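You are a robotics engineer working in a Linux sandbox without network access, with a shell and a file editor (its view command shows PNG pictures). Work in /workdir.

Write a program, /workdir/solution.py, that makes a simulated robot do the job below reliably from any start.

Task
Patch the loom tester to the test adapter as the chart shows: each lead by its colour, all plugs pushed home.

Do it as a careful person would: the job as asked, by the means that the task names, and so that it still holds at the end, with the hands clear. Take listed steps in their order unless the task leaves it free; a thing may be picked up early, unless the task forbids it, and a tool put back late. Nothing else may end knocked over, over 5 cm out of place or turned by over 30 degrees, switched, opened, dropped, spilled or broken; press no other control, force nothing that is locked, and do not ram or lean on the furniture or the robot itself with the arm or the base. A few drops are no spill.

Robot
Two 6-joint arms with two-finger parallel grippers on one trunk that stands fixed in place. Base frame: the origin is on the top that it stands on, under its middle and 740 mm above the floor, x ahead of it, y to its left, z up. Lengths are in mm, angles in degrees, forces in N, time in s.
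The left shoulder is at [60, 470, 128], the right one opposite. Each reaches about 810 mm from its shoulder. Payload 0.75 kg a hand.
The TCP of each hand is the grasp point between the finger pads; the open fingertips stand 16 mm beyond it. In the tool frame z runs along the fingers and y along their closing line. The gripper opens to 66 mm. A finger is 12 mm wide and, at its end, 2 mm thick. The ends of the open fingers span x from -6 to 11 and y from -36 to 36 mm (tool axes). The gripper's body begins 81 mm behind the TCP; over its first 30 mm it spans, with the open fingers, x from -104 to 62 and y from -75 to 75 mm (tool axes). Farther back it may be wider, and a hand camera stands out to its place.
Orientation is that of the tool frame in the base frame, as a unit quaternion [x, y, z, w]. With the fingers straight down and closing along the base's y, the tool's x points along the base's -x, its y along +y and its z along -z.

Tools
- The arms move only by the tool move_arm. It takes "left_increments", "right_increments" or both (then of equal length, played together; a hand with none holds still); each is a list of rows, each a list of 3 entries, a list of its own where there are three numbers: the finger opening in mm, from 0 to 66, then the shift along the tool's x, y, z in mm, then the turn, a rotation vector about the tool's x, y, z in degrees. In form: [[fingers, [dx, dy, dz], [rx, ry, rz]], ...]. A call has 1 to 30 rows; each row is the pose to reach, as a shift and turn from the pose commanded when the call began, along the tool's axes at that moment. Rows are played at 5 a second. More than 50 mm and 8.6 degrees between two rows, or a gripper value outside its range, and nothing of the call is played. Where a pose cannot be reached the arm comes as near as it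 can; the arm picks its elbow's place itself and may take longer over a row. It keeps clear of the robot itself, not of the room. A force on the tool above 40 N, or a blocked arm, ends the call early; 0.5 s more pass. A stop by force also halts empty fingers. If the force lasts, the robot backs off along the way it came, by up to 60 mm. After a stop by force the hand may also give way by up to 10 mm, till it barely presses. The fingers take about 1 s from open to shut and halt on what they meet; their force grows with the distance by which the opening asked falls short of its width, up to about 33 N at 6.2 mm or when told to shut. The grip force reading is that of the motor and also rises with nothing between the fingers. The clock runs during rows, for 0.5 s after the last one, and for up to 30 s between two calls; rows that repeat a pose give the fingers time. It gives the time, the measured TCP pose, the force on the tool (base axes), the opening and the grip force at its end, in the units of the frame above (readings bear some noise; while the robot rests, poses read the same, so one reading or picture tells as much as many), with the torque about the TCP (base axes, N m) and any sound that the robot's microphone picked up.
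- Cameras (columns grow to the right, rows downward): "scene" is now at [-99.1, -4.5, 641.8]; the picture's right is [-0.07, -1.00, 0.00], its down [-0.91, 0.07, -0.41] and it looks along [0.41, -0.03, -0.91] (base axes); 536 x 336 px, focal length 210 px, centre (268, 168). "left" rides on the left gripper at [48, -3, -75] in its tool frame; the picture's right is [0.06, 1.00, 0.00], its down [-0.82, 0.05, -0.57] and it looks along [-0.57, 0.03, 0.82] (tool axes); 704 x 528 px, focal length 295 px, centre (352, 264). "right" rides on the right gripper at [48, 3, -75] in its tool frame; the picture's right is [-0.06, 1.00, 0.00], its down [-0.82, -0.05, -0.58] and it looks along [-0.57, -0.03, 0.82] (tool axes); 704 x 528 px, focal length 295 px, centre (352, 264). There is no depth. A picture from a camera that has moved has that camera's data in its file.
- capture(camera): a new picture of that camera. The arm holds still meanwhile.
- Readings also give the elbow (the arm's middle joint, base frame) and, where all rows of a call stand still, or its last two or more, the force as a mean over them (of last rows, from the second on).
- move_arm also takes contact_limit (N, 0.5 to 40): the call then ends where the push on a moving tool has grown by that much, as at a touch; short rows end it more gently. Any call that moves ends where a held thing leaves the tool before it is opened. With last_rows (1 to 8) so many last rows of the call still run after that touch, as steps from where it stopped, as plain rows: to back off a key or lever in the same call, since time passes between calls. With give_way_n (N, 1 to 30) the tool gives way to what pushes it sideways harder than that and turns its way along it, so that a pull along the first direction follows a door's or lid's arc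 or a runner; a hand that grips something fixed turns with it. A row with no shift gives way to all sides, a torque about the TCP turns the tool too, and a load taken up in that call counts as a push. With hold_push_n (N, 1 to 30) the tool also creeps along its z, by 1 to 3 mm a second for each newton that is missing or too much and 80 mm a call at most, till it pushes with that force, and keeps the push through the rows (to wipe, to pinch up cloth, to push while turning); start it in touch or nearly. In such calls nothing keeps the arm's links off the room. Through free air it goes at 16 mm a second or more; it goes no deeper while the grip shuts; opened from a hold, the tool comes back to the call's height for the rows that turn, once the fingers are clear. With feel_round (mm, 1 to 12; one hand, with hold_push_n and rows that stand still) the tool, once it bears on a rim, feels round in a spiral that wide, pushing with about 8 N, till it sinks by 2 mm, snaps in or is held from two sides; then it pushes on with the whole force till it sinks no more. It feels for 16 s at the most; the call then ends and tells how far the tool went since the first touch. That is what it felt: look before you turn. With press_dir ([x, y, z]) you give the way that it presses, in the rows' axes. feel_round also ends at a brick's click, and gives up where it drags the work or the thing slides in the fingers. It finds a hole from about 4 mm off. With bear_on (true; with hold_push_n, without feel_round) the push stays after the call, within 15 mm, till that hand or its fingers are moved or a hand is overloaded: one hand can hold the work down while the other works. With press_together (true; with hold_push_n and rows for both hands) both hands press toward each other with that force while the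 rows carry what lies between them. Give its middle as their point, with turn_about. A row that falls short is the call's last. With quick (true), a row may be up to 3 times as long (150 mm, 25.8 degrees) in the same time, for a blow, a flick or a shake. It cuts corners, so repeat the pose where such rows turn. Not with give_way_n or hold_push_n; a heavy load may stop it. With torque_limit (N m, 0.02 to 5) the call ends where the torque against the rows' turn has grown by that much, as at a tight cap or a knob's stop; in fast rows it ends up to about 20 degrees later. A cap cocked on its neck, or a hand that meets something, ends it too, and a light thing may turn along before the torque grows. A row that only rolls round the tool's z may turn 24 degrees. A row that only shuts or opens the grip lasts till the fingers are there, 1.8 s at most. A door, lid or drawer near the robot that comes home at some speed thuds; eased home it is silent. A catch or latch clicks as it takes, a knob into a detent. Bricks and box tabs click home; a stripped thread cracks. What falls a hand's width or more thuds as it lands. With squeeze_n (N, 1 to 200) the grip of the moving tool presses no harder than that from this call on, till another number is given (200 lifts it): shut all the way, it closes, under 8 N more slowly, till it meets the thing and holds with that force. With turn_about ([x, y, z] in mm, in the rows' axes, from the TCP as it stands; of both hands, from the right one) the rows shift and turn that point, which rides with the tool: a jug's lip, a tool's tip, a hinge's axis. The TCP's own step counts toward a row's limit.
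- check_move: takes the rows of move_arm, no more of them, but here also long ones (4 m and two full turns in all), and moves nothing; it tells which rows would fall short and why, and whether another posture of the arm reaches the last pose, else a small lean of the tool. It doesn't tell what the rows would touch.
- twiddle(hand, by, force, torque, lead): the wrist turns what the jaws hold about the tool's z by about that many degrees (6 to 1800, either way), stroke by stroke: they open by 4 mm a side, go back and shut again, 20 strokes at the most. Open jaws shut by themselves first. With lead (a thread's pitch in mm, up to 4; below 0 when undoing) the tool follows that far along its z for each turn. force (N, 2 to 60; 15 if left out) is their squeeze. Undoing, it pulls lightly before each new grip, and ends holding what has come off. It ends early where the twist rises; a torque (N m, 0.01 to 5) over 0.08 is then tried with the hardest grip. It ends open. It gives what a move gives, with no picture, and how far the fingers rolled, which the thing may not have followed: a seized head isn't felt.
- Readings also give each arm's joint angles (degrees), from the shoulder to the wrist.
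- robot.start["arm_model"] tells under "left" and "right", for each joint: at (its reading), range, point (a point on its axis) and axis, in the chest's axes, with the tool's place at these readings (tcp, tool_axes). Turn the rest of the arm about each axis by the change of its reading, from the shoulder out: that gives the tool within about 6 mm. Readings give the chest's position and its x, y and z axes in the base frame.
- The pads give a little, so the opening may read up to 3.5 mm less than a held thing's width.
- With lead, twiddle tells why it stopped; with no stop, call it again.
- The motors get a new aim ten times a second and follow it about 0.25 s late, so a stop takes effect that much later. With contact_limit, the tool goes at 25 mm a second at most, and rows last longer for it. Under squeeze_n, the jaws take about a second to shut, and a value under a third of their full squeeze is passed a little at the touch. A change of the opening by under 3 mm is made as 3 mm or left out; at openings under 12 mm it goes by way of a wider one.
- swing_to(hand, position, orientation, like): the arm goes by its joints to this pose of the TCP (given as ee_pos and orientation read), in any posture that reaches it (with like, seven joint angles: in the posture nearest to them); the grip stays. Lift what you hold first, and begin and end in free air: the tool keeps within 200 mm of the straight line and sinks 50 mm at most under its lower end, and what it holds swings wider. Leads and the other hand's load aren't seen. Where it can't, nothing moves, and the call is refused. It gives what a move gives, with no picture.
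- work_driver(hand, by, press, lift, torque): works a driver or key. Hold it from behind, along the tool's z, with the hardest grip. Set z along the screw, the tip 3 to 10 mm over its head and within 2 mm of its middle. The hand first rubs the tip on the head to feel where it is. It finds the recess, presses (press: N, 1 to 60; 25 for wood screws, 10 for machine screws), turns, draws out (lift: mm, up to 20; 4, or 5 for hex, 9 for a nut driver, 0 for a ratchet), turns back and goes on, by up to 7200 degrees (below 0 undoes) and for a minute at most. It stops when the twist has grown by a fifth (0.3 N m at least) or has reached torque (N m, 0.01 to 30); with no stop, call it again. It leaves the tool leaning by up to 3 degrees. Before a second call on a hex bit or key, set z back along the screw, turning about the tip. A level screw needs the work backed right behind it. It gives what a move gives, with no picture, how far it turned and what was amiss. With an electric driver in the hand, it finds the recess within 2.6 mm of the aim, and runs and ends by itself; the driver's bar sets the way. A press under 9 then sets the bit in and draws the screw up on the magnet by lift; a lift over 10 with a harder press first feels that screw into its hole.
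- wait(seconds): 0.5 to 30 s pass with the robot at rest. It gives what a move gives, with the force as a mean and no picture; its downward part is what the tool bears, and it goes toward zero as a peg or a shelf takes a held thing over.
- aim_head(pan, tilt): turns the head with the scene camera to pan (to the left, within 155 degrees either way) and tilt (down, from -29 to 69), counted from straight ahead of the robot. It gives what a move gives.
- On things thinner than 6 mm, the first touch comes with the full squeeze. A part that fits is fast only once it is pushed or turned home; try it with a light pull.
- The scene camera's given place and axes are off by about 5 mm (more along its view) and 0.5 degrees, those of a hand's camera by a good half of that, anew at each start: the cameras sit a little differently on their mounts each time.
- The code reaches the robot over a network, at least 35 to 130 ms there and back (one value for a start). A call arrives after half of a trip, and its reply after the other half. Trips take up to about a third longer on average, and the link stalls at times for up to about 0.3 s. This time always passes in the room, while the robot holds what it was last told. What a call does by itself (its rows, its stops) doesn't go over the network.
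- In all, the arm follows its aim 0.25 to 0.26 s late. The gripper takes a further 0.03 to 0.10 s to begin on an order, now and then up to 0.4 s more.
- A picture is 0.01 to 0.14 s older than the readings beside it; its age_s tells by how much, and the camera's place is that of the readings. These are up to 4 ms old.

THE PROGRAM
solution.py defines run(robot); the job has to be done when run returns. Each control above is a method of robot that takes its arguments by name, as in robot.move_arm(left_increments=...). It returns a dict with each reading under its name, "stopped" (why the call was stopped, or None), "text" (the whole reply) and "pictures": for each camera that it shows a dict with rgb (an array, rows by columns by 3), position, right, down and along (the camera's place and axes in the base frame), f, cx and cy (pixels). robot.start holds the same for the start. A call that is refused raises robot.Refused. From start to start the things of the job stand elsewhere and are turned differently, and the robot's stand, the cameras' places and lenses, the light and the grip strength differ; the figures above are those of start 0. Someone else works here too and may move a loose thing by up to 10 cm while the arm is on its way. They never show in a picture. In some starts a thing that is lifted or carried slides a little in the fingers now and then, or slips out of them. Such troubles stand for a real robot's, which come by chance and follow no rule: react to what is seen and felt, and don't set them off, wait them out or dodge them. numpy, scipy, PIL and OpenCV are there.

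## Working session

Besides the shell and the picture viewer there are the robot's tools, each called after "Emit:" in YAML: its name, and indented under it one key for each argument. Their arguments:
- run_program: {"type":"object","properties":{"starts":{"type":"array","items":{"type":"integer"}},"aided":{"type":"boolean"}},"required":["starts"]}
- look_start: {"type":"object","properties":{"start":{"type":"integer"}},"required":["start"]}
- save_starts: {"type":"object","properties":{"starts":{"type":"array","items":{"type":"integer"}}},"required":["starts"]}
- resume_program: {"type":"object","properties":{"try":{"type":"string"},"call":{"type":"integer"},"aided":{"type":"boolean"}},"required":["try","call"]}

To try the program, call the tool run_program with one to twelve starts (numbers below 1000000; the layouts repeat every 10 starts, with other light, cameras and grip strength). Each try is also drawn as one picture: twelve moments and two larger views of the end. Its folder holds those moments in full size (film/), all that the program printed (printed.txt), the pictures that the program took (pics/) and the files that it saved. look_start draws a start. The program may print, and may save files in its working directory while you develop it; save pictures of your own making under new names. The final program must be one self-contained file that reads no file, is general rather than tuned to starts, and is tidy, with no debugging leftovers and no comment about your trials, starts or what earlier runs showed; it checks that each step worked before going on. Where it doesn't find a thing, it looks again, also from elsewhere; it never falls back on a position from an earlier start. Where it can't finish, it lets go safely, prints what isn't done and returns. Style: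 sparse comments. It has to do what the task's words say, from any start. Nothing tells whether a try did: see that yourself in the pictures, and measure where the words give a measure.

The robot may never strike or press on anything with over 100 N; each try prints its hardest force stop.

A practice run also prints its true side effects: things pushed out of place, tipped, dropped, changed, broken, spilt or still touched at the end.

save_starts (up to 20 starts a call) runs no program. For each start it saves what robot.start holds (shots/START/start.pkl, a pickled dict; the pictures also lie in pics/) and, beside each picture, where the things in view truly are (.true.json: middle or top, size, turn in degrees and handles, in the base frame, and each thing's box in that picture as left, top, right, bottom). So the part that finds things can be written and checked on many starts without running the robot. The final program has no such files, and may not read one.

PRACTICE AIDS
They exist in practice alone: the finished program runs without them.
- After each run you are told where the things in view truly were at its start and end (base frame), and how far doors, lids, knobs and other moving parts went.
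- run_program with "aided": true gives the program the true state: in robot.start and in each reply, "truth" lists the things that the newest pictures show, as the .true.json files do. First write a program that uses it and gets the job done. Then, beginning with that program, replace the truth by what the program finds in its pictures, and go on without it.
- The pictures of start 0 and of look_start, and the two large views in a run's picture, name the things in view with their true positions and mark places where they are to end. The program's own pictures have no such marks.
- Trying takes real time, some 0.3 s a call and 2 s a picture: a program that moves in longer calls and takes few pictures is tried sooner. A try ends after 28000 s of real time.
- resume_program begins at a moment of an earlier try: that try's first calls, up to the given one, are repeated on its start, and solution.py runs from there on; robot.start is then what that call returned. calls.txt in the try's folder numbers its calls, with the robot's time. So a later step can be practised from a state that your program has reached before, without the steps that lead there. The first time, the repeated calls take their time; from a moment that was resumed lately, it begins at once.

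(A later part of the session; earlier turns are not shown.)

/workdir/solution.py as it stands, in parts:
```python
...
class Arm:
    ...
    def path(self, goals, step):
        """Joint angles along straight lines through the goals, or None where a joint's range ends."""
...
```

```bash
cd /workdir; cmp solution.py dev/final_v2.py && echo same; python - <<'E'
import glob,os
from PIL import Image
P=sorted(glob.glob('runs/031_start141/pics/*.png'),key=lambda f:int(os.path.basename(f).split('_')[0]))[-2:]
print(P)
M=Image.new('RGB',(960,420))
for i,f in enumerate(P): M.paste(Image.open(f).crop((232,60,472,270)).resize((480,420),Image.LANCZOS),(i*480,0))
M.save('/tmp/m.png')
E
```

```text
same
['runs/031_start141/pics/455_right.png', 'runs/031_start141/pics/457_right.png']
```

View /tmp/m.png

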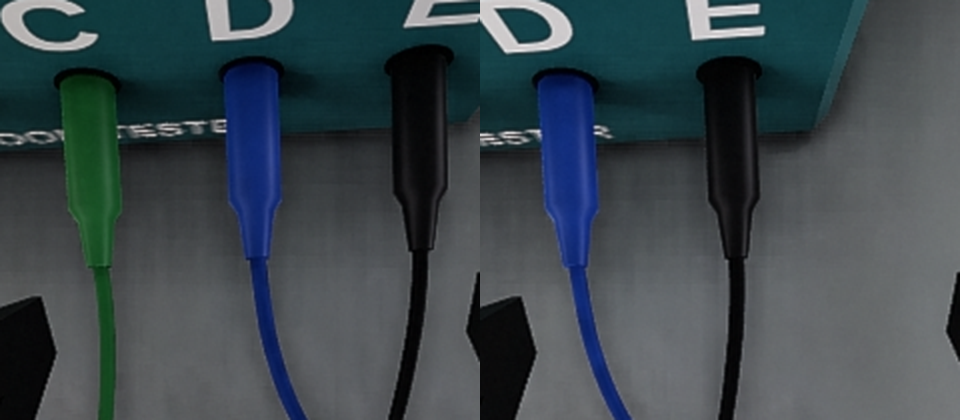

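```bash
cd /workdir && cmp solution.py dev/final_v2.py && echo same && python -m py_compile solution.py && echo compiles && wc -l solution.py && grep -nE "open\(|truth|pickle|imwrite|np\.load|\.save\(" solution.py; ls
```

```text
same
compiles
1514 solution.py
__pycache__
dev
explore1.py
pics
runs
shots
solution.py
src
src_022
src_024
src_026
src_031
start0
```

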